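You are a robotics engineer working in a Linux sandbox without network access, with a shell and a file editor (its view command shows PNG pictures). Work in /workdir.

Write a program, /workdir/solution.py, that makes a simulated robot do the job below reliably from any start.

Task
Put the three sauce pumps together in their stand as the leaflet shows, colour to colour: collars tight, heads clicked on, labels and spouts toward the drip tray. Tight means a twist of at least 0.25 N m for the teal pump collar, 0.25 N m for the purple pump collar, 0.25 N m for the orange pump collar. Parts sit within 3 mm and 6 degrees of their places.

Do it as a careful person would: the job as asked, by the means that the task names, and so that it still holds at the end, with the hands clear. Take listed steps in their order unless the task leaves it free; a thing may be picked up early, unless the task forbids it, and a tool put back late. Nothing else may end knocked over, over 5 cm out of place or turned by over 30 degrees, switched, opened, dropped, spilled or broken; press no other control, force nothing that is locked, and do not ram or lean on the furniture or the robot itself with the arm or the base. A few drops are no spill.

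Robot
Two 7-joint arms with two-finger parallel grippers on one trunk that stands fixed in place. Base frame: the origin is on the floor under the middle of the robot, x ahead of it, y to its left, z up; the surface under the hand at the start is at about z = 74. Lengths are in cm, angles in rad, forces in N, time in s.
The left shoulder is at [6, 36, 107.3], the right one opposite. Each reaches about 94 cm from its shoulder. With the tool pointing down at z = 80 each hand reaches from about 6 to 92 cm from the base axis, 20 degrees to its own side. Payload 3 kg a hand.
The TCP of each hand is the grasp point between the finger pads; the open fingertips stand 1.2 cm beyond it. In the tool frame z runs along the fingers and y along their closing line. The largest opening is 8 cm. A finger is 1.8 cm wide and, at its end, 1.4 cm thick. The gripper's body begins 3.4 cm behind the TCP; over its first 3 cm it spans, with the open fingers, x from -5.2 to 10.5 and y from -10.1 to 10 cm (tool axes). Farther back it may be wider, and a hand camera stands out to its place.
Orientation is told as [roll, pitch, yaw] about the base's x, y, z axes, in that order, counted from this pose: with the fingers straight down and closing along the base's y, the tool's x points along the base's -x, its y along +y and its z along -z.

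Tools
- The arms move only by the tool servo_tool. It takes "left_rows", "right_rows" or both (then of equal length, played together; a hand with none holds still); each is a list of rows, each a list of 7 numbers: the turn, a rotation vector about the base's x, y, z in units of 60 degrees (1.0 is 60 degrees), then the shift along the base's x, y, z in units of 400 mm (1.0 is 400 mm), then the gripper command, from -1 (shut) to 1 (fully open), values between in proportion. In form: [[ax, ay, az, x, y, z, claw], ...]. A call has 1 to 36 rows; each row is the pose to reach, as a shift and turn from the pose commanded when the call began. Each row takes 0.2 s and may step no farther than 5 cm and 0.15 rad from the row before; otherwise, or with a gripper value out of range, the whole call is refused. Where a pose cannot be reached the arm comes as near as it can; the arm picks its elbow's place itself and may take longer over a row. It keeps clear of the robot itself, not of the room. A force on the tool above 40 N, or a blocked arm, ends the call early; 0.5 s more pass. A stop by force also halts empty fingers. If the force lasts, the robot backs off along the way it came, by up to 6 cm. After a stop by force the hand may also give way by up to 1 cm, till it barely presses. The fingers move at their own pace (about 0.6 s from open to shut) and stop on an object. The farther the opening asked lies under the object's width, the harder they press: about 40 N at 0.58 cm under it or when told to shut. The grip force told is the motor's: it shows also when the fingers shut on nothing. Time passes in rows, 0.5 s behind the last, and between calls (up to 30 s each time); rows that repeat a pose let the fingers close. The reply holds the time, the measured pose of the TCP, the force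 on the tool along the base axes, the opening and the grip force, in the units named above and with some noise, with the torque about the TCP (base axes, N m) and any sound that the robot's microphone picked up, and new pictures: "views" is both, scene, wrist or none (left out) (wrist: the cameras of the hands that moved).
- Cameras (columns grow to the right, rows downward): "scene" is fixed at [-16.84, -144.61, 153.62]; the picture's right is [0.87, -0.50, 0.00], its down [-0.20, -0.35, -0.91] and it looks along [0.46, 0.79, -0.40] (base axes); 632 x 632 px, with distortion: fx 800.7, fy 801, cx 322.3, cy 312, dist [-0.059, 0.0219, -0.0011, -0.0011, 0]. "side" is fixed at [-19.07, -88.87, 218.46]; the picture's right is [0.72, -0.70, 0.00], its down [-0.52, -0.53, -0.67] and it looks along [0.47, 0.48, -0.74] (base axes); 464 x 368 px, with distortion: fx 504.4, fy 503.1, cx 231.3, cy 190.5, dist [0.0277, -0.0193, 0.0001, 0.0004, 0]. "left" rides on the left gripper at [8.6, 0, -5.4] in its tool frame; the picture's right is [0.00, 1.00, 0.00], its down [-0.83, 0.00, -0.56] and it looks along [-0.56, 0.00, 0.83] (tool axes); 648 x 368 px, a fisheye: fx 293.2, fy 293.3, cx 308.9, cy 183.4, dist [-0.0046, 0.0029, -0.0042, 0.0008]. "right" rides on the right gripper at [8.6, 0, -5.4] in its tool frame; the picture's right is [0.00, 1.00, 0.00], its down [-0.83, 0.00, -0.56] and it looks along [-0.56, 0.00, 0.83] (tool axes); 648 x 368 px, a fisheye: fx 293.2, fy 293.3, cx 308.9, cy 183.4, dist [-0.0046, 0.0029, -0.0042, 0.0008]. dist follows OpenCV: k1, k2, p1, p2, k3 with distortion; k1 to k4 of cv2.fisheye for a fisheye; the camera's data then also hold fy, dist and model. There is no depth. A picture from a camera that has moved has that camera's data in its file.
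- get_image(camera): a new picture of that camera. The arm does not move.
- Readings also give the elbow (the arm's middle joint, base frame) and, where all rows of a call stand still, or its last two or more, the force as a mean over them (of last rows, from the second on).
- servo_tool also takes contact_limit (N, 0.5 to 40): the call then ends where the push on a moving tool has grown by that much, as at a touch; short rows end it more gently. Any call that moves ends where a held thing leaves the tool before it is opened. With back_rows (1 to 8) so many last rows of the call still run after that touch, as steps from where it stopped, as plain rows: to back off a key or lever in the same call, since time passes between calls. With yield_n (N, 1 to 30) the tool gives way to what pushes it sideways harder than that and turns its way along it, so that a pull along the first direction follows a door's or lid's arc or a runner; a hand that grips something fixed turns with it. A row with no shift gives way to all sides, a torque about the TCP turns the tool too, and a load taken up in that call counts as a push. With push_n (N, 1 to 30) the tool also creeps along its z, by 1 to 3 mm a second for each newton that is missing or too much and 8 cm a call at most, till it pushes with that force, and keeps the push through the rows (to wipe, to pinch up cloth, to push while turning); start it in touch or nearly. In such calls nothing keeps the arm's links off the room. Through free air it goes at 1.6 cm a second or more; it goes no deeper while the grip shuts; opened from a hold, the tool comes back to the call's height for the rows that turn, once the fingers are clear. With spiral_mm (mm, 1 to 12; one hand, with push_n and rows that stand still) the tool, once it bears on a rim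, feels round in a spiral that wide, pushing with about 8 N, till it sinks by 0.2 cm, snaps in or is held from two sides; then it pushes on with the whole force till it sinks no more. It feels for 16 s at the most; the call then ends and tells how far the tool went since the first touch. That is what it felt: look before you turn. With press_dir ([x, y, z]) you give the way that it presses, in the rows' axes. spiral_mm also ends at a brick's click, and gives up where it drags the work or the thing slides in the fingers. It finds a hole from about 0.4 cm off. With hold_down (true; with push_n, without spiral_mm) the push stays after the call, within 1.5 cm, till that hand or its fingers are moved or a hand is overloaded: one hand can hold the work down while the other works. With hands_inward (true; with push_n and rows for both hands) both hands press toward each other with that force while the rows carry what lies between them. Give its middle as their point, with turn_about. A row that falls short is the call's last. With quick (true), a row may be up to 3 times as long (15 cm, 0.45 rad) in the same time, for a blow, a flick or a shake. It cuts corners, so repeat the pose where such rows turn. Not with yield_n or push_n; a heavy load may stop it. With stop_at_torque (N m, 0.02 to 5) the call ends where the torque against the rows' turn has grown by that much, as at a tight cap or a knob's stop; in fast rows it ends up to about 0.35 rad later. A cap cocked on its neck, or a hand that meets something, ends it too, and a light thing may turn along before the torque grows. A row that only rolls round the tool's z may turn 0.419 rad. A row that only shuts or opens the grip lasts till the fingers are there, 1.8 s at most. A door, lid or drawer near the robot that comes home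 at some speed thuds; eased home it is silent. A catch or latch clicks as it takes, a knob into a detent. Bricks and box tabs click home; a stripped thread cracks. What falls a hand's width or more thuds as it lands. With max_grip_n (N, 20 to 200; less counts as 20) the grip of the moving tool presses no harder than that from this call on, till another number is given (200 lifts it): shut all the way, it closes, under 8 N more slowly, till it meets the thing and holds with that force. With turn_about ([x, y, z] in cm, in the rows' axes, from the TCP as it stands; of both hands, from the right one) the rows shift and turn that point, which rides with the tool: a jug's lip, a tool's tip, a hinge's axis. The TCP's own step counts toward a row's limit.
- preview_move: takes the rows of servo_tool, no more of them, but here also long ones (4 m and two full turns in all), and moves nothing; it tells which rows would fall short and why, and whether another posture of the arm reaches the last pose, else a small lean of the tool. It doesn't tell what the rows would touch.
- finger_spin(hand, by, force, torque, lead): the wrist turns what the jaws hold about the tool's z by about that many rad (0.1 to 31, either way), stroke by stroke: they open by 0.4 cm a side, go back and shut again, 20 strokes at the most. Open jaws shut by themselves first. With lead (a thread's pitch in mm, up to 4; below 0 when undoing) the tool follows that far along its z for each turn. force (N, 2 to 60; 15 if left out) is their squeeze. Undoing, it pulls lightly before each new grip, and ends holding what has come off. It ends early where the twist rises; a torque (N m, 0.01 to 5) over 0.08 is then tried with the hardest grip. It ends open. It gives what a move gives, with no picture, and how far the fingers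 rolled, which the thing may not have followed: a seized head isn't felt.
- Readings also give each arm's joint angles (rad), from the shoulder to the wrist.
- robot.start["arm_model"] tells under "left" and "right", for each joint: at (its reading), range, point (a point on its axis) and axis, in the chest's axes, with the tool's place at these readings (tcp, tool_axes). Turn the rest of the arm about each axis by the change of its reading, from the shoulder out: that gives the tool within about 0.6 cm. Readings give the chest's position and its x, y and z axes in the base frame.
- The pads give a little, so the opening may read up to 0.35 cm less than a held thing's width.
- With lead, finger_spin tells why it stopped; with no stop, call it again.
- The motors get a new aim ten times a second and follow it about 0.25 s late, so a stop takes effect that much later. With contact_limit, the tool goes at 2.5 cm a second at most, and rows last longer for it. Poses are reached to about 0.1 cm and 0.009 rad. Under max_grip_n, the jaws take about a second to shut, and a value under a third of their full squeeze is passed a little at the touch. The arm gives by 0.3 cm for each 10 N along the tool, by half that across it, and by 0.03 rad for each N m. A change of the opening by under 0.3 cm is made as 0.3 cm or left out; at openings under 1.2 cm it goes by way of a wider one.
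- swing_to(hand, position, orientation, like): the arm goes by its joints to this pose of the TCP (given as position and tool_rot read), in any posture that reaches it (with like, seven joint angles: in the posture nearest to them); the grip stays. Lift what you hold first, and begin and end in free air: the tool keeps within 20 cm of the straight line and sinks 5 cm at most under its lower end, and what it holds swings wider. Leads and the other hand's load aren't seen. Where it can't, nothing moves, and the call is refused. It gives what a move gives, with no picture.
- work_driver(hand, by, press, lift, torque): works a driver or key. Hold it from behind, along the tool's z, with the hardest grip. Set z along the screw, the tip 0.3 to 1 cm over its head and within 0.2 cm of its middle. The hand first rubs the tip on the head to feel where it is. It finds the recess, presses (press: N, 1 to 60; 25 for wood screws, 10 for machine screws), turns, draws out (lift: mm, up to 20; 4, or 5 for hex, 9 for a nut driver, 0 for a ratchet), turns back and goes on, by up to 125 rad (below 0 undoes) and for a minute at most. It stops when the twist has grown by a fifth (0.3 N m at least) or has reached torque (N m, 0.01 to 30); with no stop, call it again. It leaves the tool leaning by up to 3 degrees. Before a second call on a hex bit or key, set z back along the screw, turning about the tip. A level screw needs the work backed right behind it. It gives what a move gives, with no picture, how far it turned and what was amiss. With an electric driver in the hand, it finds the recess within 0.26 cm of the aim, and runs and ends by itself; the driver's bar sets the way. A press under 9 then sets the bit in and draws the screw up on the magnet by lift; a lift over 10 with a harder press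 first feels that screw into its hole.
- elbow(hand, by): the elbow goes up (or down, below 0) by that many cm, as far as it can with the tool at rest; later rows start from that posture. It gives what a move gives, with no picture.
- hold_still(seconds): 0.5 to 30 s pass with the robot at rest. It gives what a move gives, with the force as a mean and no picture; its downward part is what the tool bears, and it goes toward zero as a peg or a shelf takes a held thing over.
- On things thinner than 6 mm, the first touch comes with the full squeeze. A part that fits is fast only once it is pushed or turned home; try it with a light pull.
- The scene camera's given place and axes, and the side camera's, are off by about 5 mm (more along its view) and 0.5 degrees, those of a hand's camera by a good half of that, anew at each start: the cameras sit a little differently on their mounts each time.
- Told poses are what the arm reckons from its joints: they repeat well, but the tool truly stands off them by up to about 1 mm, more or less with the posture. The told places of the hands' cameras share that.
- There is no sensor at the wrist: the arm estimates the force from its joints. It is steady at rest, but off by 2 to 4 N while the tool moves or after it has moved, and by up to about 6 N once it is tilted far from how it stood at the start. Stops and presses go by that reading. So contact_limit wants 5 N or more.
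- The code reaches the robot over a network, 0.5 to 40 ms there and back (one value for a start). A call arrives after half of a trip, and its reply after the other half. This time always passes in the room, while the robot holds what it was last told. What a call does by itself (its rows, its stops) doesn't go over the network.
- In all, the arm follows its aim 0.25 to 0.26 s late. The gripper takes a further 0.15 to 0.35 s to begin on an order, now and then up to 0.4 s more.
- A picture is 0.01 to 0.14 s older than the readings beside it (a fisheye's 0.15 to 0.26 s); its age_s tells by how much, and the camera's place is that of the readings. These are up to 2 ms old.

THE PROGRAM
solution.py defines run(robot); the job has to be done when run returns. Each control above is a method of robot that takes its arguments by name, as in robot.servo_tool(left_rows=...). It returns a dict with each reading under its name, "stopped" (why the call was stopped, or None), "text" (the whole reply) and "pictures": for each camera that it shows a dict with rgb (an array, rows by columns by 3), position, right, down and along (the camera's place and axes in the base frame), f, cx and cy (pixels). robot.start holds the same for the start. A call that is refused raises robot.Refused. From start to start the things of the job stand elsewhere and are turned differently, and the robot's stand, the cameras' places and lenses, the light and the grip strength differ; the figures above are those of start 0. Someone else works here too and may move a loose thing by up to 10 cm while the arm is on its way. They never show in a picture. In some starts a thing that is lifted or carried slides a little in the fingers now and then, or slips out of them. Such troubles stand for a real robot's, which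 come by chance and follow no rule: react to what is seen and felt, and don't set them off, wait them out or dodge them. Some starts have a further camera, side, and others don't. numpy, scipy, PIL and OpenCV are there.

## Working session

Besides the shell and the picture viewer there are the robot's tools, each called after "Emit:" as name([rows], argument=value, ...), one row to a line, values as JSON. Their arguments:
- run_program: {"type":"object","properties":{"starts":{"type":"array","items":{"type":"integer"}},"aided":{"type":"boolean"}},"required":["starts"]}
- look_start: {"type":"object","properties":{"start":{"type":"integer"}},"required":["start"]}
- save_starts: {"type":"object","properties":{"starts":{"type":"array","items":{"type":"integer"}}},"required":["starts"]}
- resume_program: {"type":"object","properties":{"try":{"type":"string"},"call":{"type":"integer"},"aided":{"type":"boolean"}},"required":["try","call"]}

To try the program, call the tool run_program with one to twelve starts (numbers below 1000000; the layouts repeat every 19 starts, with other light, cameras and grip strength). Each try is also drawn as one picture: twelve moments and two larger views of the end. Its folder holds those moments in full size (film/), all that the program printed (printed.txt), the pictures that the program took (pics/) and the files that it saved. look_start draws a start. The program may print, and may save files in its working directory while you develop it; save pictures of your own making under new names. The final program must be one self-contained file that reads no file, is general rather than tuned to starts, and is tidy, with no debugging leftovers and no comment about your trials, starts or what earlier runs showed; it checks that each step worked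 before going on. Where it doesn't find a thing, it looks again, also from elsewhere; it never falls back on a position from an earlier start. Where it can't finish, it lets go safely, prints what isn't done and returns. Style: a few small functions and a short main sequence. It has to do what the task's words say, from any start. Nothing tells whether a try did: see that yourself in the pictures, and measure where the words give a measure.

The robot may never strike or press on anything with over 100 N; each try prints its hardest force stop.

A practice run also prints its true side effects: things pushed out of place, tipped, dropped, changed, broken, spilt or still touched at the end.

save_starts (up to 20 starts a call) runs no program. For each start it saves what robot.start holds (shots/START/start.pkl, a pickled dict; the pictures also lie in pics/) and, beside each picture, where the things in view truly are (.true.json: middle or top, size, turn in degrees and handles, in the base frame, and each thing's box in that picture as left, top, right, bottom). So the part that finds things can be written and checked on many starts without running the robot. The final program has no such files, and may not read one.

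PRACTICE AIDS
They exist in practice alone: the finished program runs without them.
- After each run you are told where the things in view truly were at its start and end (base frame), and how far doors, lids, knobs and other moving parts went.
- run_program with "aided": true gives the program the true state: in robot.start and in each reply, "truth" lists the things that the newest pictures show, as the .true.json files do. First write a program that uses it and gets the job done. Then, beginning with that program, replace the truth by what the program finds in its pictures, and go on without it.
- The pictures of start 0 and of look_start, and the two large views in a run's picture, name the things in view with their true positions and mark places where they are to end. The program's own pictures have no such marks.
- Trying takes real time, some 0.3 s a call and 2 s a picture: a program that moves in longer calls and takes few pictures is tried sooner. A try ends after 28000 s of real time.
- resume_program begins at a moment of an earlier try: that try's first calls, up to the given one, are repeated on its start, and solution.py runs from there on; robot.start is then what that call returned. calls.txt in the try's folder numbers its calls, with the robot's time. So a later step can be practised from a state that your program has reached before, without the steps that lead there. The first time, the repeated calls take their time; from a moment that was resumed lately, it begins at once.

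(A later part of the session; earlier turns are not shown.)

```bash
cd /workdir; cat src/e_scene.py src/f_plan.py
```

```text
# ---------------------------------------------------------------- the scene

AROUND = (180, 108, 36, -36, -108)
FOUND = {'stand': .55, 'tray': .5, 'bottle': .48, 'tube': .45, 'collar': .62, 'head': .62}


class Scene:
    def __init__(self, robot):
        self.right, self.left = self.arms = Arm(robot, 'right'), Arm(robot, 'left')
        self.stand, self.rack, self.leaflet = Thing('stand'), Thing('rack'), Thing('leaflet')
        self.parts = [Thing('tray')] + [Thing('bottle') for _ in COLOURS]
        self.parts += [Thing(kind, colour) for kind in ('tube', 'collar', 'head') for colour in COLOURS]

    def every(self, *kinds):
        return [part for kind in kinds for part in self.parts if part.kind == kind]

    def part(self, kind, colour):
        return next(part for part in self.every(kind) if part.colour == colour)

    def known(self, but=None):
        return [t for t in (self.stand, self.rack, self.leaflet, *self.parts) if t.pose is not None and t is not but]

    def seat(self, part, stand=None):
        """Where the part belongs."""
        x, y = (-3.55, 0) if part.kind == 'tray' else (3.1, POCKET_Y[part.colour])
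        return (self.stand.pose if stand is None else stand) @ shift(x, y, SEAT_Z[part.kind])

    def at_seat(self, part, above=.3, aside=.4, lean=4.5, askew=4.0):
        """Whether the part is seen to be where it belongs, within these bounds in cm and degrees."""
        if not part.views or part.kind == 'bottle' and not part.labelled:
            return False
        miss, period = inverse(self.seat(part, part.views[-1].arm.stand)) @ part.pose, SYMMETRY[part.kind]
        twist = abs((heading(miss) + period / 2) % period - period / 2) if period > 90 else 0
        return np.hypot(*miss[:2, 3]) < aside and -.4 < miss[2, 3] < above and tilt(miss) < lean and twist <= askew

    def perched(self, part):
        """Whether a collar or head is on its pump, so that it needs no more than fastening."""
        return part.kind in REST and self.at_seat(part, REST[part.kind] + .45, .5, 9, 180)

    def use(self, arm):
        """Get the other arm out of the way, and this arm's elbow up if it has swung aside."""
        for other in self.arms:
            if other is not arm and np.linalg.norm(offset(other.pose, other.home)[:3]) > 2:
                other.travel(other.home)
        if abs(arm.swivel) > .7:
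            arm.call('elbow', hand=arm.name, by=30)
            log('   elbow', arm.swivel)
        return arm

    def viewpoint(self, arm, target, azimuth, distance):
        """A pose from which the camera looks down at the target, from that side as far as the arm gets there."""
        for elevation, aside in itertools.product((56, 64, 72, 80, 90), (0, 30, -30)):
            camera = carry(shift(*target) @ turn('zy', azimuth + aside, -elevation), [distance, 0, 0])
            pose = arm.lifted(shift(*camera) @ tool(azimuth + aside + 180, 60 - elevation) @ shift(*-CAMERA))
            if arm.spare(pose) > 1 and clearance(carry(pose, hand_skin(8)), self.known()) > 1.5:
                return pose

    def survey(self, target, distance, azimuths, arm=None):
        """Pictures of a place from several sides."""
        arm = arm or (self.left if target[1] > 0 else self.right)
        poses = [self.viewpoint(arm, target, azimuth, distance) for azimuth in azimuths]
        poses = sorted((pose for pose in poses if pose is not None), key=lambda pose: arm.split(pose)[1])
        if not poses:
            raise Trouble('no view of that place is within reach')
        if arm.split(arm.pose)[1] > arm.split(poses[len(poses) // 2])[1]:
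            poses.reverse()
        if not arm.load:
            arm.opening = 8.0
        views = []
        for pose in poses:
            self.use(arm).travel(pose)
            views.append(arm.look())
        return views

    def find_stand(self, views):
        for centre in ((65, 0), (65, 25), (65, -25), None):
            score, pose = search(self.stand, views, [35, -50, TABLE + .6], [95, 50, TABLE + 2.1], [])
            log('stand', round(score, 2), err(self.stand, pose))
            if score > FOUND['stand']:
                self.stand.pose = shift(*pose[:2, 3], TABLE) @ turn('z', heading(pose))
                return
            if centre:
                views = self.survey([*centre, TABLE], 36, (180, 130, -130))
        raise Trouble('the stand is not to be seen')

    def calibrate(self, arm):
        views = self.survey(self.stand.middle, 24, (180, 100, -100, 20 * arm.side), arm)
        self.stand.pose = arm.stand = levelled(calibrate(self.stand, arm, views))
        log('calibrated', arm.name, err(self.stand), offset(np.eye(4), arm.mount) * [1, 1, 1, 57, 57, 57], support(self.stand.looks(), self.stand.pose, views))

    def match(self, part, views, centre, radius):
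        top = {'tray': 4.5, 'bottle': 13.5, 'tube': 15}.get(part.kind, 6)
        if np.linalg.norm(centre[:2] - self.stand.middle[:2]) < radius + 8:
            top = max(top, SEAT_Z[part.kind] + part.solid.high[2] + 1)
        return search(part, views, [*centre[:2] - radius, TABLE], [*centre[:2] + radius, TABLE + top], self.known(part))

    def scan(self, parts, centre, radius):
        """Look for the parts around that place, and again from nearer where a match is doubtful."""
        views = self.survey([*centre[:2], TABLE + 4], 18 + .65 * radius, AROUND)
        for part in parts:
            shown, (score, pose) = views, self.match(part, views, centre, radius)
            log('scan', part, round(score, 2), err(part, pose))
            if FOUND[part.kind] * .6 < score and (score < FOUND[part.kind] + .1 or tilt(pose) > 3):
                middle = carry(pose, part.solid.corners.mean(0))
                shown = self.survey(middle, 24, (180, 90, 0, -90))
                score, pose = max(self.match(part, shown, middle, 4 + (part.solid.high - part.solid.low).max() / 2),
                                  refine(part, pose, shown, True), key=first)
                log('  near', part, round(score, 2), err(part, pose))
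            if score > FOUND[part.kind]:
                part.pose, part.views = right_way_up(pose, shown) if part.kind == 'collar' else pose, shown

    def inspect(self, part, views):
        """Refit a part near its last pose; tell whether the pictures show it there."""
        score, pose = refine(part, part.pose, views)
        log('inspect', part, round(score, 2), err(part, pose))
        part.pose, part.views = (pose, views) if score > FOUND[part.kind] else (part.pose, [])
        return bool(part.views)

    def find(self, part):
        """Look where the part was last, then around that place, then all over the table."""
        places = [(carry(self.stand.pose, [x, y, 0]), 26) for x, y in ((-6, 0), (-2, 32), (-2, -30), (-25, 20), (-25, -20))]
        if part.pose is not None:
            if np.linalg.norm((part.pose - self.stand.pose)[:2, 3]) < 11 and part.pose[2, 3] < TABLE + SEAT_Z[part.kind] + 2:
                if self.inspect(part, self.survey(part.middle, 22, (180, 110, -110))):
                    return
            last = part.middle
            places = [(last, 14 + 9 * (part.kind == 'tray'))] + sorted(places, key=lambda p: np.linalg.norm(p[0] - last))
        part.pose, part.labelled, part.staged = None, False, False
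        for centre, radius in places:
            self.scan([part], centre, radius)
            if part.views:
                return
        raise Trouble(f'the {part} is not to be seen')

    def identify(self, bottle):
        """Find the bottle's label, looking at each of its sides if need be."""
        score, colour, pose = read_label(bottle.pose, bottle.views)
        if score < .55:
            bottle.views = bottle.views + self.survey(bottle.middle, 22, heading(bottle.pose) + np.arange(0, 360, 90))
            score, colour, pose = read_label(refine(bottle, bottle.pose, bottle.views, True)[1], bottle.views)
        log('label', colour, round(score, 2))
        namesakes = [other for other in self.every('bottle') if other is not bottle and other.colour == colour]
        if score > .3 and not any(other.seated for other in namesakes):
            for other in namesakes:
                other.colour, other.pose, other.views, other.labelled = bottle.colour, None, [], False
            bottle.colour, bottle.pose, bottle.labelled = colour, pose, True

    def place_rack(self):
        """The rack stands under the tubes that hang in it."""
        tubes = [tube.pose[:3, 3] for tube in self.every('tube') if tube.views and tube.pose[2, 3] > TABLE + 9]
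        if len(tubes) > 1:
            along = np.linalg.svd(tubes - np.mean(tubes, axis=0))[2][0]
            dx, dy, _ = along * np.sign(along @ self.stand.pose[:3, 1])
            self.rack.pose = shift(*np.mean(tubes, axis=0)) @ turn('z', np.degrees(np.arctan2(dy, dx)) - 90)

    def explore(self):
        """Find the stand, and with each hand's camera the parts on its side of the stand."""
        self.find_stand([arm.look() for arm in self.arms])
        self.leaflet.pose = self.stand.pose
        self.calibrate(self.right)
        self.scan(self.every('collar', 'head', 'tube'), carry(self.stand.pose, [0, -30, 0]), 22)
        self.place_rack()
        self.calibrate(self.left)
        self.scan(self.every('bottle', 'tray'), carry(self.stand.pose, [-2, 32, 0]), 26)
        for bottle in self.every('bottle'):
            if bottle.views:
                self.identify(bottle)


# ---------------------------------------------------------------- planning

Grasp = namedtuple('Grasp', 'pose width opening cost lead', defaults=[3.0])
Plan = namedtuple('Plan', 'cost arm grasp goal')


def pinch(tip, yaw, pitch, aside=0.0):
    """The tool over a thing's axis, or that far to the camera's side of it, with the fingertips at that height."""
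    height = tip + 1.2 * np.cos(np.radians(pitch)) + .9 * np.sin(np.radians(abs(pitch)))
    return turn('z', yaw) @ shift(-aside, 0, height) @ tool(0, pitch)


def edgewise(height, radius, width):
    """Grasps that pinch a disc by its two faces, with the TCP that far from its axis."""
    return [Grasp(turn('z', roll) @ shift(radius, 0, height) @ turn('yz', -90, side), width, width + 1.4, 3)
            for roll in range(0, 360, 10) for side in (90, -90)]


def leaning(pitch):
    """The cost and lead of a grasp with that pitch; the steep ones reach in under the rack."""
    return (3.5, 7.0) if pitch < -47 else (abs(pitch) / 25, 3.0)


FASTENING = {   # square on, as turning and pressing want it
    'collar': [Grasp(pinch(1.2, yaw, 0), 3.9, 5.2, 0) for yaw in range(0, 360, 15)],
    'head': [Grasp(pinch(1.2, yaw, 0), 2.55, 4.0, 0) for yaw in (0, 180)]}
GRASPS = {
    'tray': [Grasp(turn('z', wall) @ shift(-2.3, y) @ pinch(.68, yaw, 0), .3, 2.4, abs(y))
             for wall in (0, 180) for y in (0, 2, -2, 4, -4) for yaw in (90, -90)],
    'bottle': [Grasp(shift(z=7.9) @ tool(yaw, pitch), 5.2, 6.6, abs(pitch) / 40 + (yaw != 0) * .3)
               for yaw in range(0, 360, 90) for pitch in (0, 10, -10, 20, -20, 30, -30, 45, -45, 55, -55, 65, -65)],
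    'tube': [Grasp(pinch(.45, yaw, pitch), 1.3, 3.0, abs(pitch) / 30)
             for yaw in range(0, 360, 15) for pitch in (0, 10, 20, 30, -20, 45, -45)],
    'collar': FASTENING['collar'] + [
        Grasp(pinch(.8, yaw, pitch, aside), 3.9, 5.2, .6 + aside + leaning(pitch)[0], leaning(pitch)[1])
        for yaw in range(0, 360, 15)
        for pitch, aside in (*itertools.product((12, 20, 28), (0, .4)), (45, 0), (-15, 0), (-30, 0), (-45, 0), (-48, 0), (-54, 0))],
    'head': [Grasp(pinch(1.2 if pitch == 0 else 1, back + side * yaw, pitch, aside * (1 if back else -1)), 2.55, 4.0,
                   yaw / 60 + 3 * aside + leaning(pitch)[0], leaning(pitch)[1])
             for back in (0, 180) for yaw, aside in ((0, 0), (15, 0), (30, 0), (45, .25), (62, .75)) for side in (1, -1)
             for pitch in (0, 12, 22, -15, -30, -48, -55)]}
FALLEN = {      # for parts that lie on their side or their top; a head is taken by its stem, clear of its wider top
    'bottle': [Grasp(shift(z=height) @ tool(yaw, side * pitch), 5.2, 6.6, 0) for yaw in range(0, 360, 90) for side in (1, -1)
               for height, pitch in ((7.9, 35), (7.9, 45), (7.9, 55), (7, 65), (6, 78), (5.4, 90), (3, 90), (4, 115))],
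    'tube': [Grasp(pinch(.45, yaw, pitch, .4 * np.sign(pitch)), 1.3, 3.0, 0)
             for yaw in range(0, 360, 15) for pitch in (40, -40, 55, -55, 70, -70, 85, -85)] + [
        Grasp(shift(z=height) @ tool(yaw, side * pitch) @ shift(z=-back), width, width + 1.3, 2.5, 5.0)
        for height, width, back in ((3.1, .78, .7), (-1.6, 1.7, .5), (-5, .6, .8), (-7.7, .6, .88))
        for yaw in range(0, 360, 10) for side in (1, -1) for pitch in (45, 65, 90, 115, 135)] + edgewise(.1, 2.13, .2),
    'collar': [Grasp(shift(z=1) @ tool(yaw, side * pitch) @ shift(z=-.5), 3.9, 5.2, 0)
               for yaw in range(0, 360, 15) for side in (1, -1) for pitch in (45, 65, 90, 115, 135)] + [
        grasp._replace(pose=OVER @ grasp.pose) for grasp in GRASPS['collar']] + edgewise(1, 1.5, 2),
    'head': [Grasp(turn('z', roll) @ shift(z=height) @ turn('x', side * swing) @ tool(yaw) @ shift(z=-.65), 1.74, 3.0, cost)
             for swing, height, cost in ((90, .15, 0), (79, -.07, .3), (69, -.3, 1.1), (120, 0, 1), (180, .4, 0))
             for side in (1, -1) for roll in (0, 11, -11) for yaw in (90, -90)]}
LEANS = {       # from upright, at which a part can be put on the table, and its rolls about its own axis
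    'tray': ((0,), (0, 180)), 'bottle': ((0, 90), range(0, 360, 90)), 'tube': ((83,), range(0, 360, 15)),
    'collar': ((0, 97, 180), range(0, 360, 15)), 'head': ((0, 90, 180), (90, 270))}


def grasps_for(part):
    return (FALLEN if part.toppled and part.kind in FALLEN else GRASPS)[part.kind]


def effort(arm, part, place, grasp, obstacles):
    """How awkward it is for the hand to get at the part in that place, and away; infinite where it can't."""
    pose = place @ grasp.pose
    spare = min(arm.spare(pose), arm.spare(shift(z=max(CRUISE + 6 - pose[2, 3], 6)) @ pose))
    if spare < 0 or pose[2, 2] > .05:
        return np.inf
    hand = hand_skin(grasp.opening)
    points = np.concatenate([carry(backed(pose, way, grasp.lead), hand) for way in np.arange(0, grasp.lead + 6.1, 1.5)])
    if clearance(points, [Thing(part.kind, pose=place)], .05) < 0 and part.kind != 'tray':
        return np.inf
    if pose[2, 2] > -.99 and (grasp.lead == 3 or place is not part.pose):
        points = np.concatenate([points] + [carry(shift(z=z) @ pose, hand) for z in (2.5, 5, 9)])
    floor = min(TABLE + BOARD, carry(place, part.solid.corners)[:, 2].min())
    boards = [Thing('board', pose=thing.pose) for thing in obstacles if thing.kind == 'rack']
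    room = clearance(points, [thing for thing in obstacles if np.hypot(*(thing.middle - pose[:3, 3])[:2]) < 45])
    room = min(room, carry(pose, BODY_SKIN)[:, 2].min() - floor)
    if room < .1 or points[:, 2].min() < floor or clearance(points, boards, .05) < 0:
        return np.inf
    swing, yaw, middle = arm.split(pose)
    missed = sum(np.linalg.norm(offset(pose, other) * [1, 1, 1, 40, 40, 40]) < 14 for other in arm.missed)
    return 4 * missed + .6 / room + 4 / (spare + 1) + ((yaw - middle - 25 * arm.side) / 130) ** 2 + 2 * swing @ swing


def plan(scene, part, goals, grasps):
    """The easiest way to take the part where it lies and to set it down at one of the goals, or None."""
    plans, obstacles = [], scene.known(part)
    for arm in scene.arms:
        efforts = {}
        for grasp in grasps:
            taking = grasp.cost + effort(arm, part, part.pose, grasp, obstacles)
            for goal in goals if taking < np.inf else ():
                key = ((goal @ grasp.pose).round(2) + 0).tobytes()
                if key not in efforts:
                    efforts[key] = effort(arm, part, goal, grasp, obstacles)
                plans.append(Plan(taking + efforts[key], arm, grasp, goal))
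    return min((option for option in plans if option.cost < np.inf), key=first, default=None)


def plan_seating(scene, part):
    """A toppled head may go on facing any way, and is turned afterwards."""
    headings = range(0, 360, 15 if part.kind == 'head' and part.toppled else SYMMETRY[part.kind])
    return plan(scene, part, [scene.seat(part) @ turn('z', yaw) for yaw in headings], grasps_for(part))


def plan_fastening(scene, part):
    return plan(scene, part, [part.pose if part.kind == 'collar' else scene.seat(part)], FASTENING[part.kind])


def grounded(part, pose):
    """The pose, shifted so that the part rests on the origin."""
    corners = carry(pose, part.solid.corners)
    return shift(*-(corners.min(0) + corners.max(0))[:2] / 2, -corners[:, 2].min()) @ pose


def bare_spot(scene, part):
    """A place on the table in front of the stand, away from the other things."""
    spots = [scene.stand.pose @ shift(x, y) for x in (-19, -24) for y in (0, -4, 4, -9, 9)]
    return max(spots, key=lambda spot: clearance(carry(spot, [[0, 0, 1]]), scene.known(part), 11, -np.inf))


def plan_staging(scene, part):
    """Put the part on the bare table: upright if it can be, or else with its top toward the robot."""
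    (leans, rolls), headings = LEANS[part.kind], (0,) if part.kind == 'tray' else range(-75, 76, 30)
    spot, best = bare_spot(scene, part), None
    for lean in (lean for lean in leans if lean < tilt(part.pose) + (-45 if part.staged else 45)):
        if not best or best.cost > 7.5:
            goals = [spot @ grounded(part, turn('zyz', yaw, -lean, roll)) for yaw in headings for roll in rolls]
            way = plan(scene, part, goals, grasps_for(part))
            best = way if way and (not best or way.cost < best.cost - 3) else best
    return best


def easiest_grasp(scene, part, obstacles):
    return min((Plan(grasp.cost + effort(arm, part, part.pose, grasp, obstacles), arm, grasp, None)
                for arm in scene.arms for grasp in grasps_for(part)), key=first)


def blockers(scene, part):
    """The loose parts that stand in the way of the grasp which would be the easiest without them."""
    loose = [other for other in scene.parts if other is not part and other.views and not (other.seated or scene.perched(other))]
    way = easiest_grasp(scene, part, [thing for thing in scene.known(part) if thing not in loose])
    return [other for other in loose if way.cost < np.inf and effort(way.arm, part, part.pose, way.grasp, [other]) == np.inf]


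def hemmed_in(scene, part):
    """Whether the hands could hardly get at a loose collar or head once the bottles stand in the stand."""
    later = [Thing(kind, colour, scene.seat(Thing(kind, colour))) for kind in ('bottle', 'tube') for colour in COLOURS]
    return easiest_grasp(scene, part, later + [t for t in scene.known(part) if t.kind not in ('bottle', 'tube')]).cost > 4
```

```bash
cd /workdir; cat src/g_steps.py
```

```text
# ---------------------------------------------------------------- handling

def confirm(part, view):
    """Refit a loose part with one more picture, which has to show it where it was."""
    looks, pivot = part.looks(), shift(*part.middle)
    fresh = fit(looks, part.pose, [view], spread([1, 1, .02], [.1, .1, 10]), pivot=pivot)
    scores = [support(looks, pose, [view]) for pose in (part.pose, fresh)]
    moved = np.linalg.norm(carry(fresh @ inverse(part.pose), part.middle) - part.middle)
    log('   confirm', np.round(scores, 2), round(moved, 2))
    if max(scores) < FOUND[part.kind] * .65 or moved > .6 and scores[1] > scores[0] + .15:
        part.views = []
        raise Trouble(f'the {part} is not where it was')
    part.views = part.views[-7:] + [view]
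    part.pose = refine(part, part.pose, part.views, reaches=(5, 3, 2, 2))[1]
    log('   refit', err(part))


def take(scene, arm, part, grasp):
    """Close in on the part, looking twice on the way, and grip it."""
    scene.use(arm).opening, lead = grasp.opening, grasp.lead
    tips = carry(backed(part.pose @ grasp.pose, lead, lead), np.concatenate(fingers(grasp.opening)))[:, 2].min()
    over = lead + max(0, carry(part.pose, part.solid.corners)[:, 2].max() + 1.6 - tips)
    for way in (over + 7, over):
        arm.travel(backed(part.pose @ grasp.pose, way, lead))
        confirm(part, arm.look())
    goal, part.views, arm.lead = part.pose @ grasp.pose, [], lead
    arm.move(backed(goal, over, lead))
    for aim in [goal] if goal[2, 2] < -.99 else [backed(goal, lead, lead), goal]:
        if arm.feel(aim, 8, step=.45) > .35:
            arm.missed.append(goal)
            raise Trouble(f'the fingers met something over the {part}')
    arm.grip(0, 20 if part.kind == 'tube' else 45)
    log('   grip', arm.width, arm.force)
    if not max(grasp.width - .5, .08) < arm.width < grasp.width + .35:
        raise Trouble(f'the fingers missed the {part}')
    unsquared = offset(np.eye(4), inverse(arm.pose) @ part.pose @ grasp.pose) * [1, 0, 1, 0, 1, 0]
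    arm.load = Load(part, grasp, nudged(np.eye(4), unsquared) @ inverse(grasp.pose), arm.width)
    if lead > 3:
        arm.move(backed(arm.pose, lead, lead), step=1.5)


def sight_load(arm, view):
    """Measure how the part sits in the hand, where it may have slid or swung."""
    load, kind, looks = arm.load, arm.load.part.kind, arm.load.part.looks()
    doubt = spread([.06, .04, .3], [.5, .5 if kind == 'tube' else 4, 6 if kind == 'head' else .5])
    slides = [shift(z=z) @ turn('y', pitch) for z in (0, .5, 1.1) for pitch in ((0,) if kind == 'tube' else (0, 8, -8))]
    slides += [turn('z', yaw) for yaw in (9, -9) if kind == 'head']
    found = []
    for index, slide in enumerate(slides):
        pose = fit(looks, arm.pose @ slide @ load.hold, [view], doubt, (10, 8, 5, 4, 3), arm.pose, bleed=2)
        found.append((support(looks, pose, [view]) - .12 * (index > 0), inverse(arm.pose) @ pose))
    score, hold = max(found, key=first)
    moved = np.linalg.norm(carry(hold, load.part.solid.corners) - carry(load.hold, load.part.solid.corners), axis=1).max()
    log('   in hand', round(found[0][0], 2), round(score, 2), round(moved, 2), offset(np.eye(4), hold @ inverse(load.hold)) * [1, 1, 1, 57, 57, 57], 'was', err(load.part, arm.pose @ load.hold), 'now', err(load.part, arm.pose @ hold))
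    if score > FOUND[kind] * .6:
        load.hold = hold if moved > .4 else nudged(load.hold, offset(load.hold, hold) / 2)


def sight_swing(scene, arm):
    """Measure how far a held tube has swung between the fingers, by where its tip shows against the bare table."""
    load = arm.load
    arm.travel(shift(*(bare_spot(scene, load.part) - arm.pose @ load.hold)[:3, 3] + [0, 0, 13]) @ arm.pose)
    view = arm.look()
    probes = box([-.1, 0, .1], [0], np.r_[np.linspace(-4, -8.6, 8), np.linspace(-9, -10, 8)]).reshape(3, 16, 3)

    def shown(hold):
        values = view.sample('pale', carry(arm.pose @ hold, probes))[0]
        return values[:, :8].mean() - values[:, 8:].mean()
    hold = max((shift(z=.45) @ turn('y', swing) @ shift(z=-.45) @ load.hold for swing in range(-30, 31)), key=shown)
    log('   swing', round(shown(hold), 2), 'was', err(load.part, arm.pose @ load.hold), 'now', err(load.part, arm.pose @ hold))
    if shown(hold) > .5:
        load.hold = hold


def sight_seat(scene, part, view):
    """Where the part has to go, as this picture shows it."""
    stand = fit(scene.stand.looks(), view.arm.stand, [view], spread([.15, .15, .02], [.03, .03, .2]), (5, 3, 2, 2))
    log('   stand', round(support(scene.stand.looks(), stand, [view]), 2), err(scene.stand, stand))
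    stand = shift(*stand[:2, 3], TABLE) @ turn('z', heading(stand))
    seat = scene.seat(part, stand)
    if part.kind in REST:
        under = scene.part('tube' if part.kind == 'collar' else 'collar', part.colour)
        pose = fit(under.looks(), scene.seat(under, stand), [view], spread([.15, .15, .03], .1), (5, 3, 2, 2))
        log('   under', round(support(under.looks(), pose, [view]), 2), err(under, pose))
        seat[:2, 3] = pose[:2, 3]
    return seat


def withdraw(arm):
    """Open the fingers a little, and draw the hand away."""
    load, arm.load = arm.load, None
    if load:
        load.part.pose = arm.pose @ load.hold
    arm.grip(load.grasp.opening if load else arm.opening or max(arm.width + 1.3, 2.4))
    arm.move(backed(arm.pose, arm.lead, arm.lead), arm.lifted(backed(arm.pose, arm.lead + 3, arm.lead)), step=2.5)


def let_go(arm):
    """Leave the part, and see where it has come to rest."""
    part = arm.load.part
    withdraw(arm)
    view = arm.look()
    pose = fit(part.looks(), part.pose, [view], spread([.2, .2, .1], [1.5, 1.5, 6]))
    score = support(part.looks(), pose, [view])
    log('   let go', round(score, 2), offset(part.pose, pose) * [1, 1, 1, 57, 57, 57], err(part, pose))
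    if score > FOUND[part.kind] * .8:
        part.pose, part.views = pose, [view]


def put_down(arm, place):
    load = arm.load
    height = 3 + (ENTRY['tube'] if load.part.kind == 'tube' else 0)
    arm.travel(shift(z=height) @ place @ inverse(load.hold))
    sight_load(arm, arm.look())
    arm.move(shift(z=height - 1.5) @ place @ inverse(load.hold))
    if arm.feel(place @ inverse(load.hold), 7, 1.0) > .9:
        arm.move(shift(z=2) @ arm.pose)
        raise Trouble(f'something is in the way under the {load.part}')
    let_go(arm)


def insert(scene, arm, twist):
    """Bring the held part over its seat and lower it in, feeling round for the hole if it meets a rim."""
    load, part = arm.load, arm.load.part
    entry, rest = ENTRY[part.kind], REST.get(part.kind, 0)
    for tries in range(3):
        if tries and part.kind == 'tube':
            sight_swing(scene, arm)
        arm.travel(shift(z=entry + 1.6) @ scene.seat(part, arm.stand) @ twist @ inverse(load.hold))
        view = arm.look()
        sight_load(arm, view)
        goal = shift(z=rest) @ sight_seat(scene, part, view) @ twist @ inverse(load.hold)
        arm.move(shift(z=entry + .7 - rest) @ goal)
        gap = arm.feel(goal, 7, .7)
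        if .25 < gap < 5.6:
            arm.servo([arm.pose] * 2, push_n=9, spiral_mm=4, press_dir=[0, 0, -1])
            gap = arm.feel(shift(z=goal[2, 3] - arm.pose[2, 3]) @ arm.pose, 7, .4)
        if gap <= .25:
            return
        arm.move(shift(z=entry + 1.6 - rest - gap) @ arm.pose, step=1.5)
    raise Trouble(f'the {part} does not go in')


def square(arm):
    """Whether the hand stands on the held collar's axis, as it must for turning it."""
    wanted = inverse(FASTENING['collar'][0].pose)[:3, 3]
    return tilt(arm.pose @ tool()) < 2.5 and (abs(arm.load.hold[:3, 3] - wanted) < [.25, .25, .4]).all()


def tighten(scene, arm):
    """Screw the held collar down; it is fast once it has taken the whole twist."""
    load, arm.load = arm.load, None
    stopped = arm.call('finger_spin', hand=arm.name, by=22, force=20, torque=TWIST, lead=3.0)['stopped'] or ''
    log('   spin', stopped, arm.pose[:3, 3], round((arm.pose @ load.hold - scene.seat(load.part))[2, 3], 2))
    load.part.fastened = 'torque asked for' in stopped
    arm.load = Load(load.part, load.grasp, inverse(arm.pose) @ scene.seat(load.part, arm.stand), 0)


def click(arm):
    """Press the held head down till it is heard to snap on."""
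    for force in (20, 30):
        reply = arm.servo([arm.pose] * 14, push_n=force, press_dir=[0, 0, -1])
        log('   click', arm.pose[:3, 3], arm.force, reply['stopped'])
        if 'heard' in reply['text']:
            break
    arm.load.part.fastened = True
    arm.servo([arm.pose] * 2)
    log('   after', arm.pose[:3, 3], arm.force)
    if arm.force[2] > 6:
        arm.servo([shift(z=.055 * arm.force[2]) @ arm.pose] * 3)
        log('   eased', arm.pose[:3, 3], arm.force)


def seat(scene, part, way):
    """Take the part to its seat, unless it is on it already, and fasten it if the grasp allows."""
    log('seat', part, way.arm.name, round(way.cost, 1), way.arm.split(part.pose @ way.grasp.pose)[:2], way.arm.split(way.goal @ way.grasp.pose)[:2])
    arm, perched = way.arm, scene.perched(part)
    take(scene, arm, part, way.grasp)
    if not perched:
        part.fastened = False
        insert(scene, arm, inverse(scene.seat(part)) @ way.goal)
    else:
        arm.move(shift(*part.pose[:3, 3]) @ turn('z', heading(way.goal)) @ inverse(arm.load.hold), step=1)
    if part.kind == 'collar' and (perched or square(arm)):
        tighten(scene, arm)
    if part.kind == 'head':
        click(arm)
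    let_go(arm)


def stage(scene, part, way):
    """Put the part where it is easier to get at."""
    log('stage', part, way.arm.name, round(way.cost, 1), way.arm.split(part.pose @ way.grasp.pose)[:2], way.goal[:3, 3])
    take(scene, way.arm, part, way.grasp)
    put_down(way.arm, way.goal)
    part.staged = True


def make_room(scene, part):
    """Put aside a loose neighbour that keeps the hands from the part."""
    for other in blockers(scene, part):
        way = plan_staging(scene, other)
        if way:
            return stage(scene, other, way)
    part.views = []
    raise Trouble(f'no hand can get at the {part}')


def advance(scene, part):
    """Take the next step with this part."""
    if not part.views:
        return scene.find(part)
    if part.kind == 'bottle' and not part.labelled:
        scene.identify(part)
    if len(part.views) < 3 and not scene.perched(part) and np.hypot(*(part.pose - scene.stand.pose)[:2, 3]) < 11:
        return scene.find(part)
    if scene.perched(part):
        way = plan_fastening(scene, part)
    else:
        way = plan_seating(scene, part) if part.kind != 'bottle' or part.labelled else None
    detour = plan_staging(scene, part) if not way or way.cost > 5.5 and not scene.perched(part) else None
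    if way and not (detour and detour.cost < way.cost - 1.5):
        seat(scene, part, way)
    elif detour:
        stage(scene, part, detour)
    else:
        make_room(scene, part)


def recover(scene):
    """Put back what a hand holds, and draw the hands clear."""
    for arm in scene.arms:
        try:
            if arm.load:
                put_down(arm, arm.load.origin)
        except Trouble as trouble:
            print(trouble)
        try:
            if arm.load or arm.opening == 0 or arm.lifted(arm.pose)[2, 3] > arm.pose[2, 3] + .5:
                withdraw(arm)
        except Trouble as trouble:
            print(trouble)


def attempt(scene, step, *arguments):
    try:
        step(scene, *arguments)
    except Trouble as trouble:
        log('TROUBLE', trouble)
        print(trouble)
        recover(scene)
        return False
    return True


def deliver(scene, part):
    """Go on with a part till it is seen in its place, and fast."""
    troubles = 0
    for _ in range(20):
        part.seated = scene.at_seat(part) and (part.fastened or part.kind not in REST)
        if part.seated or troubles > 5:
            log('DONE' if part.seated else 'GIVEN UP', part, part.pose is not None and err(part))
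            return
        troubles += not attempt(scene, advance, part)


def clear_the_way(scene):
    """Collars and heads that the hands could not get at beside standing bottles are put aside first."""
    for part in scene.every('collar', 'head'):
        way = part.views and hemmed_in(scene, part) and plan_staging(scene, part)
        if way:
            attempt(scene, stage, part, way)


def ready(scene, part):
    """Whether the parts that go under this one are in place."""
    below = list(SEAT_Z)[1:list(SEAT_Z).index(part.kind)]
    return all(any(other.seated and other.colour == part.colour for other in scene.every(kind)) for kind in below)


def assemble(scene):
    for kind in SEAT_Z:
        if kind == 'bottle':
            clear_the_way(scene)
        for part in sorted(scene.every(kind), key=lambda part: (not (kind == 'head' and part.toppled), POCKET_Y.get(part.colour, np.inf))):
            if ready(scene, part):
                deliver(scene, part)


def review(scene):
    """Look the finished stand over, and put right what has not stayed."""
    views = scene.survey(scene.stand.middle + [0, 0, 7], 27, (180, 135, -135))
    for part in scene.every('tray', 'head'):
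        if part.seated:
            scene.inspect(part, views)
            deliver(scene, part)


def park(scene):
    for arm in scene.arms:
        arm.travel(arm.home)


def run(robot):
    _note(robot.start)
    scene = Scene(robot)
    if any(attempt(scene, Scene.explore) for _ in range(3)):
        assemble(scene)
        attempt(scene, review)
    attempt(scene, park)
    undone = [str(part) for part in scene.parts if not part.seated]
    print('Not done: ' + ', '.join(undone) if undone else 'All three pumps stand assembled.')
```

```bash
cd /workdir; ls runs/023_start131; grep -vE "confirm|refit|   grip" runs/023_start131/log.txt | cut -c1-230 | head -120
```

```text
calls.txt
film
film.png
log.txt
pics
printed.txt
solution.py
v
   0.0 c2 v2 stand 0.71 [66.77  5.93 75.5 ] yaw -0.1 tilt 0.0 ERR [-0.23 -0.07 -0.  ] yaw -0.1 truetilt 0
  18.5 c11 v6 calibrated right [66.92  6.09 75.49] yaw 0.1 tilt 0.0 ERR [-0.08  0.09 -0.01] yaw 0.1 truetilt 0 [-0.07  0.17 -0.42 -0.32  0.12  0.19] 0.9193390453185963
  23.2 c14 v7       [right p=[ 76.06 -22.92 100.1 ] w=8.0 F=[-1.3  1.5  0.2]] ['right hand out of reach, approached as far as the arm can: row 1']
  23.2 c14 v7    elbow 0.431
  37.3 c22 v11 scan orange collar 0.78 [ 71.22 -13.34  76.2 ] yaw -1.7 tilt 0.0 ERR [-0.08  0.16  0.  ] yaw 0.0 truetilt 0
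  37.3 c22 v11 scan purple collar 0.94 [ 67.75 -31.61  76.2 ] yaw -0.3 tilt 0.0 ERR [-0.05  0.09  0.  ] yaw 0.0 truetilt 0
  37.3 c22 v11 scan teal collar 0.94 [ 69.05 -22.51  76.2 ] yaw -1.8 tilt 0.0 ERR [-0.05  0.09  0.  ] yaw 0.0 truetilt 0
  37.3 c22 v11 scan orange head 0.92 [ 58.86 -31.73  76.5 ] yaw -0.2 tilt 0.0 ERR [-0.04  0.07  0.  ] yaw -0.2 truetilt 0
  37.3 c22 v11 scan purple head 0.96 [ 58.9  -23.93  76.5 ] yaw 0.0 tilt 0.0 ERR [-0.    0.07  0.  ] yaw 0.0 truetilt 0
  37.3 c22 v11 scan teal head 0.95 [ 58.87 -16.16  76.5 ] yaw 0.0 tilt 0.0 ERR [-0.03  0.04  0.  ] yaw 0.0 truetilt 0
  37.3 c22 v11 scan orange tube 0.63 [ 77.75 -23.93  82.8 ] yaw -23.3 tilt 0.0 ERR [-0.05  0.07  0.  ] yaw 0.0 truetilt 0
  37.3 c22 v11 scan purple tube 0.84 [ 77.74 -16.09  82.8 ] yaw -114.8 tilt 0.0 ERR [-0.06  0.11  0.  ] yaw 0.0 truetilt 0
  37.3 c22 v11 scan teal tube 0.87 [ 77.77 -31.71  82.8 ] yaw 116.2 tilt 0.0 ERR [-0.03  0.09  0.  ] yaw 0.0 truetilt 0
  67.7 c31 v15 calibrated left [66.99  6.03 75.49] yaw 0.1 tilt 0.0 ERR [-0.01  0.03 -0.01] yaw 0.1 truetilt 0 [ 0.01  0.1  -0.3  -0.36  0.22  0.16] 0.8997670007178679
  69.5 c32 v15       [left p=[71.09  7.57 93.95] w=8.0 F=[ 0.4 -0.6  0.6]] ['left hand out of reach, approached as far as the arm can: row 1']
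  69.5 c32 v15    elbow 0.281
  87.0 c42 v20 scan bottle 0.78 [69.02 31.5  80.4 ] yaw 38.6 tilt 0.6
  87.0 c42 v20 scan bottle 0.73 [79.57 42.02 80.36] yaw 56.1 tilt 0.4
  87.0 c42 v20 scan bottle 0.61 [81.3  32.79 80.27] yaw 66.2 tilt 2.2
  87.0 c42 v20 scan tray 0.72 [61.   39.09 76.  ] yaw 171.9 tilt 0.0 ERR [-0.1  -0.01  0.  ] yaw -0.1 truetilt 0
  87.0 c42 v20 label purple 0.86
  87.0 c42 v20 label teal 0.81
  87.0 c42 v20 label orange 0.79
  87.0 c42 v20 seat tray left 3.6 (array([0., 0., 0.]), np.float64(-98.0861187540402)) (array([-0., -0.,  0.]), np.float64(-89.93008635157865))
 103.4 c47 v22 TROUBLE the tray is not where it was
 125.9 c59 v27 scan tray 0.75 [58.41 37.55 76.  ] yaw 170.8 tilt 0.0 ERR [0.01 0.05 0.  ] yaw -0.2 truetilt 0
 125.9 c59 v27 seat tray left 3.5 (array([0., 0., 0.]), np.float64(-99.17747184401883)) (array([-0., -0.,  0.]), np.float64(-89.93008635157865))
 140.6 c66 v29    feel -0.03 [ 0.2 -1.5  1.3] 
 146.7 c69 v30    in hand 0.64 0.64 0.18 [-0.   -0.04  0.04  0.31  0.2  -0.6 ] was [63.41  6.01 79.06] yaw 179.7 tilt 0.2 ERR [ 0.11  0.01 -0.04] yaw -0.3 truetilt 0 now [63.36  6.03 79.01] yaw -179.7 tilt 0.2 ERR [ 0.06  0.03 -0.
 146.7 c69 v30    stand 0.75 [66.97  6.04 75.51] yaw 0.1 tilt 0.0 ERR [-0.03  0.04  0.01] yaw 0.1 truetilt 0
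 150.7 c71 v30    feel -0.02 [ 0.9 -1.6  2.4] stopped in row 11 (left hand): the force on the tool changed
 154.4 c74 v31    let go 0.54 [ 0.09  0.    0.02  0.32 -0.6   0.46] [63.36  5.92 75.81] yaw -179.5 tilt 0.6 ERR [-0.04  0.02  0.01] yaw 0.5 truetilt 0
 154.4 c74 v31 DONE tray [63.36  5.92 75.81] yaw -179.5 tilt 0.6 ERR [-0.04  0.02  0.01] yaw 0.5 truetilt 0
 154.4 c74 v31 seat orange bottle left 2.4 (array([-0.  , -0.04,  0.  ]), np.float64(-23.769746936399493)) (array([ 0., -0.,  0.]), np.float64(0.06991364842133407))
 163.9 c75 v31       [left p=[61.14  5.92 93.93] w=2.35 F=[ 0.6 -2.   0.6]] ['left hand out of reach, approached as far as the arm can: row 1']
 163.9 c75 v31    elbow 0.218
 173.7 c81 v33    feel 0.01 [ 0.3 -2.6  1.9] 
 180.6 c84 v34    in hand 0.87 0.87 0.25 [ 0.01 -0.01 -0.16 -0.18 -1.01  0.04] was [70.12 -2.5  84.01] yaw -0.3 tilt 0.2 ERR [ 0.02 -0.1  -0.19] yaw -0.3 truetilt 0 now [70.15 -2.5  84.17] yaw -0.3 tilt 0.9 ERR [ 0.05 -0.1  -0.03]
 180.6 c84 v34    stand 0.74 [66.99  5.98 75.49] yaw 0.1 tilt 0.0 ERR [-0.01 -0.02 -0.01] yaw 0.1 truetilt 0
 184.9 c86 v34    feel -0.08 [ 0.9 -1.   2.1] stopped in row 12 (left hand): the force on the tool changed
 188.2 c89 v35    let go 0.76 [ 0.02 -0.01  0.06 -0.02 -0.83  0.14] [70.12 -2.54 80.38] yaw 0.4 tilt 0.9 ERR [ 0.02 -0.04 -0.02] yaw 0.4 truetilt 0
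 188.2 c89 v35 DONE orange bottle [70.12 -2.54 80.38] yaw 0.4 tilt 0.9 ERR [ 0.02 -0.04 -0.02] yaw 0.4 truetilt 0
 188.2 c89 v35 seat purple bottle left 2.4 (array([-0.01, -0.01,  0.  ]), np.float64(-51.410376156988264)) (array([ 0., -0.,  0.]), np.float64(0.0699136484213625))
 197.9 c95 v37    feel -0.05 [ 0.8 -2.4  2.4] 
 204.1 c98 v38    in hand 0.89 0.89 0.13 [ 0.01 -0.02 -0.09 -0.27  0.36 -0.17] was [70.08  6.06 83.96] yaw -0.2 tilt 0.3 ERR [-0.02 -0.04 -0.14] yaw -0.2 truetilt 1 now [70.05  6.06 84.05] yaw 0.0 tilt 0.6 ERR [-0.05 -0.04 -0.05] 
 204.1 c98 v38    stand 0.71 [67.04  5.98 75.49] yaw 0.1 tilt 0.0 ERR [ 0.04 -0.02 -0.01] yaw 0.1 truetilt 0
 208.5 c100 v38    feel -0.13 [ 0.5 -3.1  2.6] stopped in row 12 (left hand): the force on the tool changed
 211.7 c103 v39    let go 0.71 [ 0.04  0.    0.04 -0.16 -0.38  0.37] [70.11  5.96 80.32] yaw 0.7 tilt 0.5 ERR [ 0.01 -0.04 -0.08] yaw 0.7 truetilt 0
 211.7 c103 v39 DONE purple bottle [70.11  5.96 80.32] yaw 0.7 tilt 0.5 ERR [ 0.01 -0.04 -0.08] yaw 0.7 truetilt 0
 211.7 c103 v39 seat teal bottle left 2.5 (array([0.01, 0.  , 0.  ]), np.float64(-33.855830899384436)) (array([ 0., -0.,  0.]), np.float64(0.06991364842135539))
 221.6 c109 v41    feel 0.02 [ 0.6 -1.2  2. ] 
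 228.0 c112 v42    in hand 0.67 0.67 0.13 [-0.   -0.    0.05  0.21  0.65 -0.12] was [70.08 14.45 83.96] yaw -0.2 tilt 0.3 ERR [-0.02 -0.05 -0.04] yaw -0.2 truetilt 1 now [70.05 14.44 83.9 ] yaw -0.1 tilt 1.0 ERR [-0.05 -0.06 -0.1 
 228.0 c112 v42    stand 0.7 [67.07  5.99 75.49] yaw 0.2 tilt 0.0 ERR [ 0.07 -0.01 -0.01] yaw 0.2 truetilt 0
 232.2 c114 v42    feel -0.02 [ 0.4 -2.3  1.4] stopped in row 12 (left hand): the force on the tool changed
 235.2 c117 v43    let go 0.77 [ 0.08 -0.01  0.04 -0.32 -0.36  0.15] [70.12 14.55 80.42] yaw 0.4 tilt 0.5 ERR [-0.08 -0.05  0.02] yaw 0.4 truetilt 0
 235.2 c117 v43 DONE teal bottle [70.12 14.55 80.42] yaw 0.4 tilt 0.5 ERR [-0.08 -0.05  0.02] yaw 0.4 truetilt 0
 235.2 c117 v43 seat orange tube right 3.9 (array([-0.,  0.,  0.]), np.float64(36.686801220885386)) (array([ 0., -0.,  0.]), np.float64(45.06991364842135))
 253.7 c124 v45    feel 0.01 [-1.1  0.3 -0.1] 
 259.9 c127 v46    in hand 0.55 0.55 0.17 [-0.02  0.01 -0.16 -0.06 -0.04 -0.  ] was [70.   -2.4  93.77] yaw -14.9 tilt 0.1 ERR [ 0.   -0.   -0.03] yaw 0.0 truetilt 1 now [70.01 -2.38 93.93] yaw -14.9 tilt 0.2 ERR [0.01 0.02 0.13] 
 259.9 c127 v46    stand 0.82 [66.95  6.09 75.49] yaw 0.1 tilt 0.0 ERR [-0.05  0.09 -0.01] yaw 0.1 truetilt 0
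 268.6 c129 v46    feel 0.03 [-0.7  1.   0.7] stopped in row 34 (right hand): the force on the tool change
 271.5 c132 v47    let go 0.37 [ 0.03  0.11  0.01 -0.12 -0.16 -0.45] [70.11 -2.42 83.44] yaw -14.8 tilt 0.2 ERR [0.01 0.08 0.04] yaw 0.0 truetilt 0
 271.5 c132 v47 DONE orange tube [70.11 -2.42 83.44] yaw -14.8 tilt 0.2 ERR [0.01 0.08 0.04] yaw 0.0 truetilt 0
 271.5 c132 v47 seat purple tube right 4.0 (array([ 0.1 , -0.14,  0.  ]), np.float64(35.23888622372082)) (array([ 0.12, -0.12,  0.  ]), np.float64(45.06991364842136))
 280.6 c138 v49    feel -0.02 [0.8 1.7 1.6] 
 282.6 c139 v49    feel 0.04 [0.2 0.2 1.9] 
 288.8 c142 v50    in hand 0.48 0.48 0.43 [-0.    0.02  0.43 -0.03  0.    0.  ] was [70.    6.2  93.78] yaw -104.8 tilt 0.3 ERR [0.   0.   0.38] yaw 0.0 truetilt 0 now [70.04  6.27 93.36] yaw -104.8 tilt 0.2 ERR [ 0.04  0.07 -0.04
 288.8 c142 v50    stand 0.76 [66.94  6.08 75.49] yaw 0.1 tilt 0.0 ERR [-0.06  0.08 -0.01] yaw 0.1 truetilt 0
 297.7 c144 v50    feel -0.09 [0.6 1.  1.6] stopped in row 35 (right hand): the force on the tool change
 300.5 c147 v51    let go 0.71 [-0.08 -0.02 -0.02  0.2   0.23 -0.31] [70.11  6.21 83.29] yaw -105.0 tilt 0.5 ERR [ 0.01  0.21 -0.11] yaw 0.0 truetilt 0
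 300.5 c147 v51 DONE purple tube [70.11  6.21 83.29] yaw -105.0 tilt 0.5 ERR [ 0.01  0.21 -0.11] yaw 0.0 truetilt 0
 300.5 c147 v51 seat teal tube right 5.0 (array([ 0.07, -0.34,  0.  ]), np.float64(11.24707960470517)) (array([ 0.25, -0.25,  0.  ]), np.float64(45.06991364842136))
 310.6 c153 v53    feel 0.09 [1.4 0.2 1.6] 
 312.6 c154 v53    feel -0.07 [0.4 0.8 0.4] 
 320.3 c157 v54    in hand 0.3 0.3 0.09 [-0.01  0.05  0.07  0.09  0.   -0.02] was [69.98 14.66 93.76] yaw 149.8 tilt 0.1 ERR [-0.02  0.06  0.06] yaw 0.0 truetilt 0 now [69.97 14.71 93.7 ] yaw 149.8 tilt 0.2 ERR [-0.03  0.11  0.  ]
 320.3 c157 v54    stand 0.71 [66.96  6.1  75.5 ] yaw 0.1 tilt 0.0 ERR [-0.04  0.1  -0.  ] yaw 0.1 truetilt 0
 329.2 c159 v54    feel -0.02 [1.4 0.2 1.2] stopped in row 35 (right hand): the force on the tool change
 332.1 c162 v55    let go 0.69 [ 0.1  -0.16  0.01 -0.01 -0.04 -0.26] [70.05 14.82 83.39] yaw 150.0 tilt 0.1 ERR [-0.05  0.22 -0.01] yaw 0.0 truetilt 0
 332.1 c162 v55 DONE teal tube [70.05 14.82 83.39] yaw 150.0 tilt 0.1 ERR [-0.05  0.22 -0.01] yaw 0.0 truetilt 0
 332.1 c162 v55 stage orange collar right 4.1 (array([-0.15, -0.14,  0.  ]), np.float64(-46.73445574870088)) [47.99  6.   73.99]
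 347.6 c168 v57    feel 0.04 [-0.5  0.3  0.3] 
 349.5 c169 v57    feel -0.05 [1.3 0.9 0.3] 
 357.3 c172 v58    in hand 0.53 0.53 0.27 [-0.01  0.07 -0.19 -0.21  1.45  0.04] was [48.01  5.94 77.99] yaw 105.1 tilt 0.3 ERR [-0.09 -0.06 -0.11] yaw 0.0 truetilt 0 now [47.92  5.93 78.18] yaw 105.1 tilt 1.3 ERR [-0.18 -0.07  0.0
 360.6 c174 v58    feel 0.03 [0.9 0.  1.9] stopped in row 8 (right hand): the force on the tool changed
 364.4 c177 v59    let go 0.86 [ 0.12 -0.07  0.02  0.18  0.04 -0.32] [48.07  6.21 75.05] yaw 104.8 tilt 0.2 ERR [-0.03  0.11  0.05] yaw 0.0 truetilt 0
 364.4 c177 v59 seat orange collar right 2.9 (array([0., 0., 0.]), np.float64(59.75859582704186)) (array([ 0., -0.,  0.]), np.float64(45.06991364842135))
 379.2 c183 v61    feel -0.0 [-0.1  0.7  1.5] 
 384.9 c186 v62    in hand 0.49 0.49 0.09 [-0.    0.07 -0.02 -0.33  0.13 -0.  ] was [70.02 -2.42 92.38] yaw 90.1 tilt 0.5 ERR [ 0.02  0.08 -0.02] yaw 0.0 truetilt 0 now [69.97 -2.37 92.4 ] yaw 90.1 tilt 0.2 ERR [-0.03  0.13 -0.  ]
 384.9 c186 v62    stand 0.73 [66.9   6.09 75.49] yaw 0.1 tilt 0.0 ERR [-0.1   0.09 -0.01] yaw 0.1 truetilt 0
 384.9 c186 v62    under 0.46 [70.06 -2.36 83.4 ] yaw 0.1 tilt 0.0 ERR [-0.04  0.14 -0.  ] yaw 0.0 truetilt 0
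 391.0 c188 v62    feel 0.02 [-1.3 -0.3  0.6] stopped in row 21 (right hand): the force on the tool change
 474.1 c189 v62       [right p=[70.11 -2.36 86.82] w=5.96 F=[-1.5 -0.4  0.6]] ['fingers rolled: 15.795', 'strokes: 9', 'stopped: the twist at the wrist rose to the torque asked for']
 474.1 c189 v62    spin the twist at the wrist rose to the torque asked for [70.11 -2.36 86.82] 0.05
 477.0 c192 v63    let go 0.76 [ 0.01  0.07 -0.05  0.04  0.19  0.79] [70.05 -2.34 85.34] yaw 0.9 tilt 0.2 ERR [-0.05  0.16 -0.06] yaw 0.0 truetilt 0
 477.0 c192 v63 DONE orange collar [70.05 -2.34 85.34] yaw 0.9 tilt 0.2 ERR [-0.05  0.16 -0.06] yaw 0.0 truetilt 0
 477.0 c192 v63 seat purple collar right 3.0 (array([ 0., -0.,  0.]), np.float64(29.699711277291648)) (array([ 0., -0.,  0.]), np.float64(45.069913648421334))
 487.6 c198 v65    feel -0.05 [-0.6 -0.3  1.1] 
 494.0 c201 v66    in hand 0.73 0.73 0.11 [-0.    0.06 -0.06 -0.29  0.35 -0.01] was [70.04  6.09 92.44] yaw 15.1 tilt 0.1 ERR [-0.06 -0.01  0.04] yaw 0.0 truetilt 0 now [69.99  6.14 92.51] yaw 15.1 tilt 0.6 ERR [-0.11  0.04  0.11]
 494.0 c201 v66    stand 0.68 [66.92  6.09 75.49] yaw 0.1 tilt 0.0 ERR [-0.08  0.09 -0.01] yaw 0.1 truetilt 0
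 494.0 c201 v66    under 0.64 [70.01  6.13 83.4 ] yaw 0.1 tilt 0.0 ERR [-0.09  0.13 -0.  ] yaw 0.0 truetilt 0
 500.1 c203 v66    feel 0.03 [0.1 0.5 2.3] stopped in row 21 (right hand): the force on the tool change
 580.3 c204 v66       [right p=[70.91  5.85 87.81] w=7.98 F=[-1.2 -0.4  0.3]] ['fingers rolled: 16.982', 'strokes: 8', 'stopped: the twist at the wrist rose to the torque asked for']
 580.3 c204 v66    spin the twist at the wrist rose to the torque asked for [70.91  5.85 87.81] 1.08
 583.4 c207 v67    let go 0.05 [-0.05  0.05 -0.    0.04 -0.03 -0.11] [69.97  6.15 85.39] yaw 0.0 tilt 0.1 ERR [ 1.57  0.45 -0.31] yaw 0.0 truetilt 8
 600.9 c214 v70 inspect purple collar 0.24 [69.55  5.52 84.51] yaw -1.3 tilt 10.1 ERR [ 1.15 -0.18 -1.19] yaw 0.0 truetilt 8
 619.0 c224 v75 scan purple collar 0.81 [68.41  5.7  85.82] yaw 0.4 tilt 9.4 ERR [ 0.01 -0.    0.12] yaw 0.0 truetilt 8
 621.3 c225 v75       [left p=[76.15  5.48 95.67] w=7.98 F=[ 0.6 -1.7  1. ]] ['left hand out of reach, approached as far as the arm can: row 1']
 621.3 c225 v75    elbow 0.716
 624.3 c228 v76       [left p=[ 72.91   5.66 100.91] w=7.98 F=[ 0.5 -1.7  0.6]] ['left hand out of reach, approached as far as the arm can: row 1']
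 624.3 c228 v76    elbow 0.414
 636.0 c234 v79   near purple collar 0.81 [68.41  5.7  85.83] yaw 1.8 tilt 9.7 ERR [ 0.01 -0.    0.13] yaw 0.0 truetilt 8
 636.0 c234 v79 seat purple collar left 3.1 (array([ 0.09, -0.14,  0.  ]), np.float64(-28.213735921778735)) (array([-0., -0.,  0.]), np.float64(-44.93008635157868))
 653.5 c240 v81    feel 0.0 [ 0.  -2.4 -0.1] 
 655.4 c241 v81    feel 0.0 [ 0.9 -2.7  1. ] 
 659.8 c244 v82    in hand 0.78 0.78 0.02 [-0.   -0.01  0.01  0.13  0.14  0.01] was [70.1   6.03 92.41] yaw -14.7 tilt 0.6 ERR [-0.    0.03  0.11] yaw 0.0 truetilt 1 now [70.08  6.02 92.41] yaw -14.7 tilt 0.4 ERR [-0.02  0.02  0.1
 659.8 c244 v82    stand 0.47 [66.77  6.14 75.49] yaw 0.1 tilt 0.0 ERR [ 0.27  0.04 -0.01] yaw -0.9 truetilt 0
 659.8 c244 v82    under 0.12 [69.87  6.14 83.4 ] yaw 0.1 tilt 0.0 ERR [-0.13  0.04 -7.  ] yaw 0.0 truetilt 1
 665.0 c246 v82    feel 1.41 [ 1.3 -2.3  1.2] stopped in row 17 (left hand): the force on the tool changed
 682.1 c247 v82       [left p=[70.18  5.82 88.71] w=3.86 F=[ 2.5 -2.8  6.5]] ['the left tool went since the first touch: [0.25, -0.26, -0.2]']
 683.3 c248 v82    feel 1.22 [ 2.2 -2.5  0.7] stopped in row 3 (left hand): the force on the tool changed 
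```

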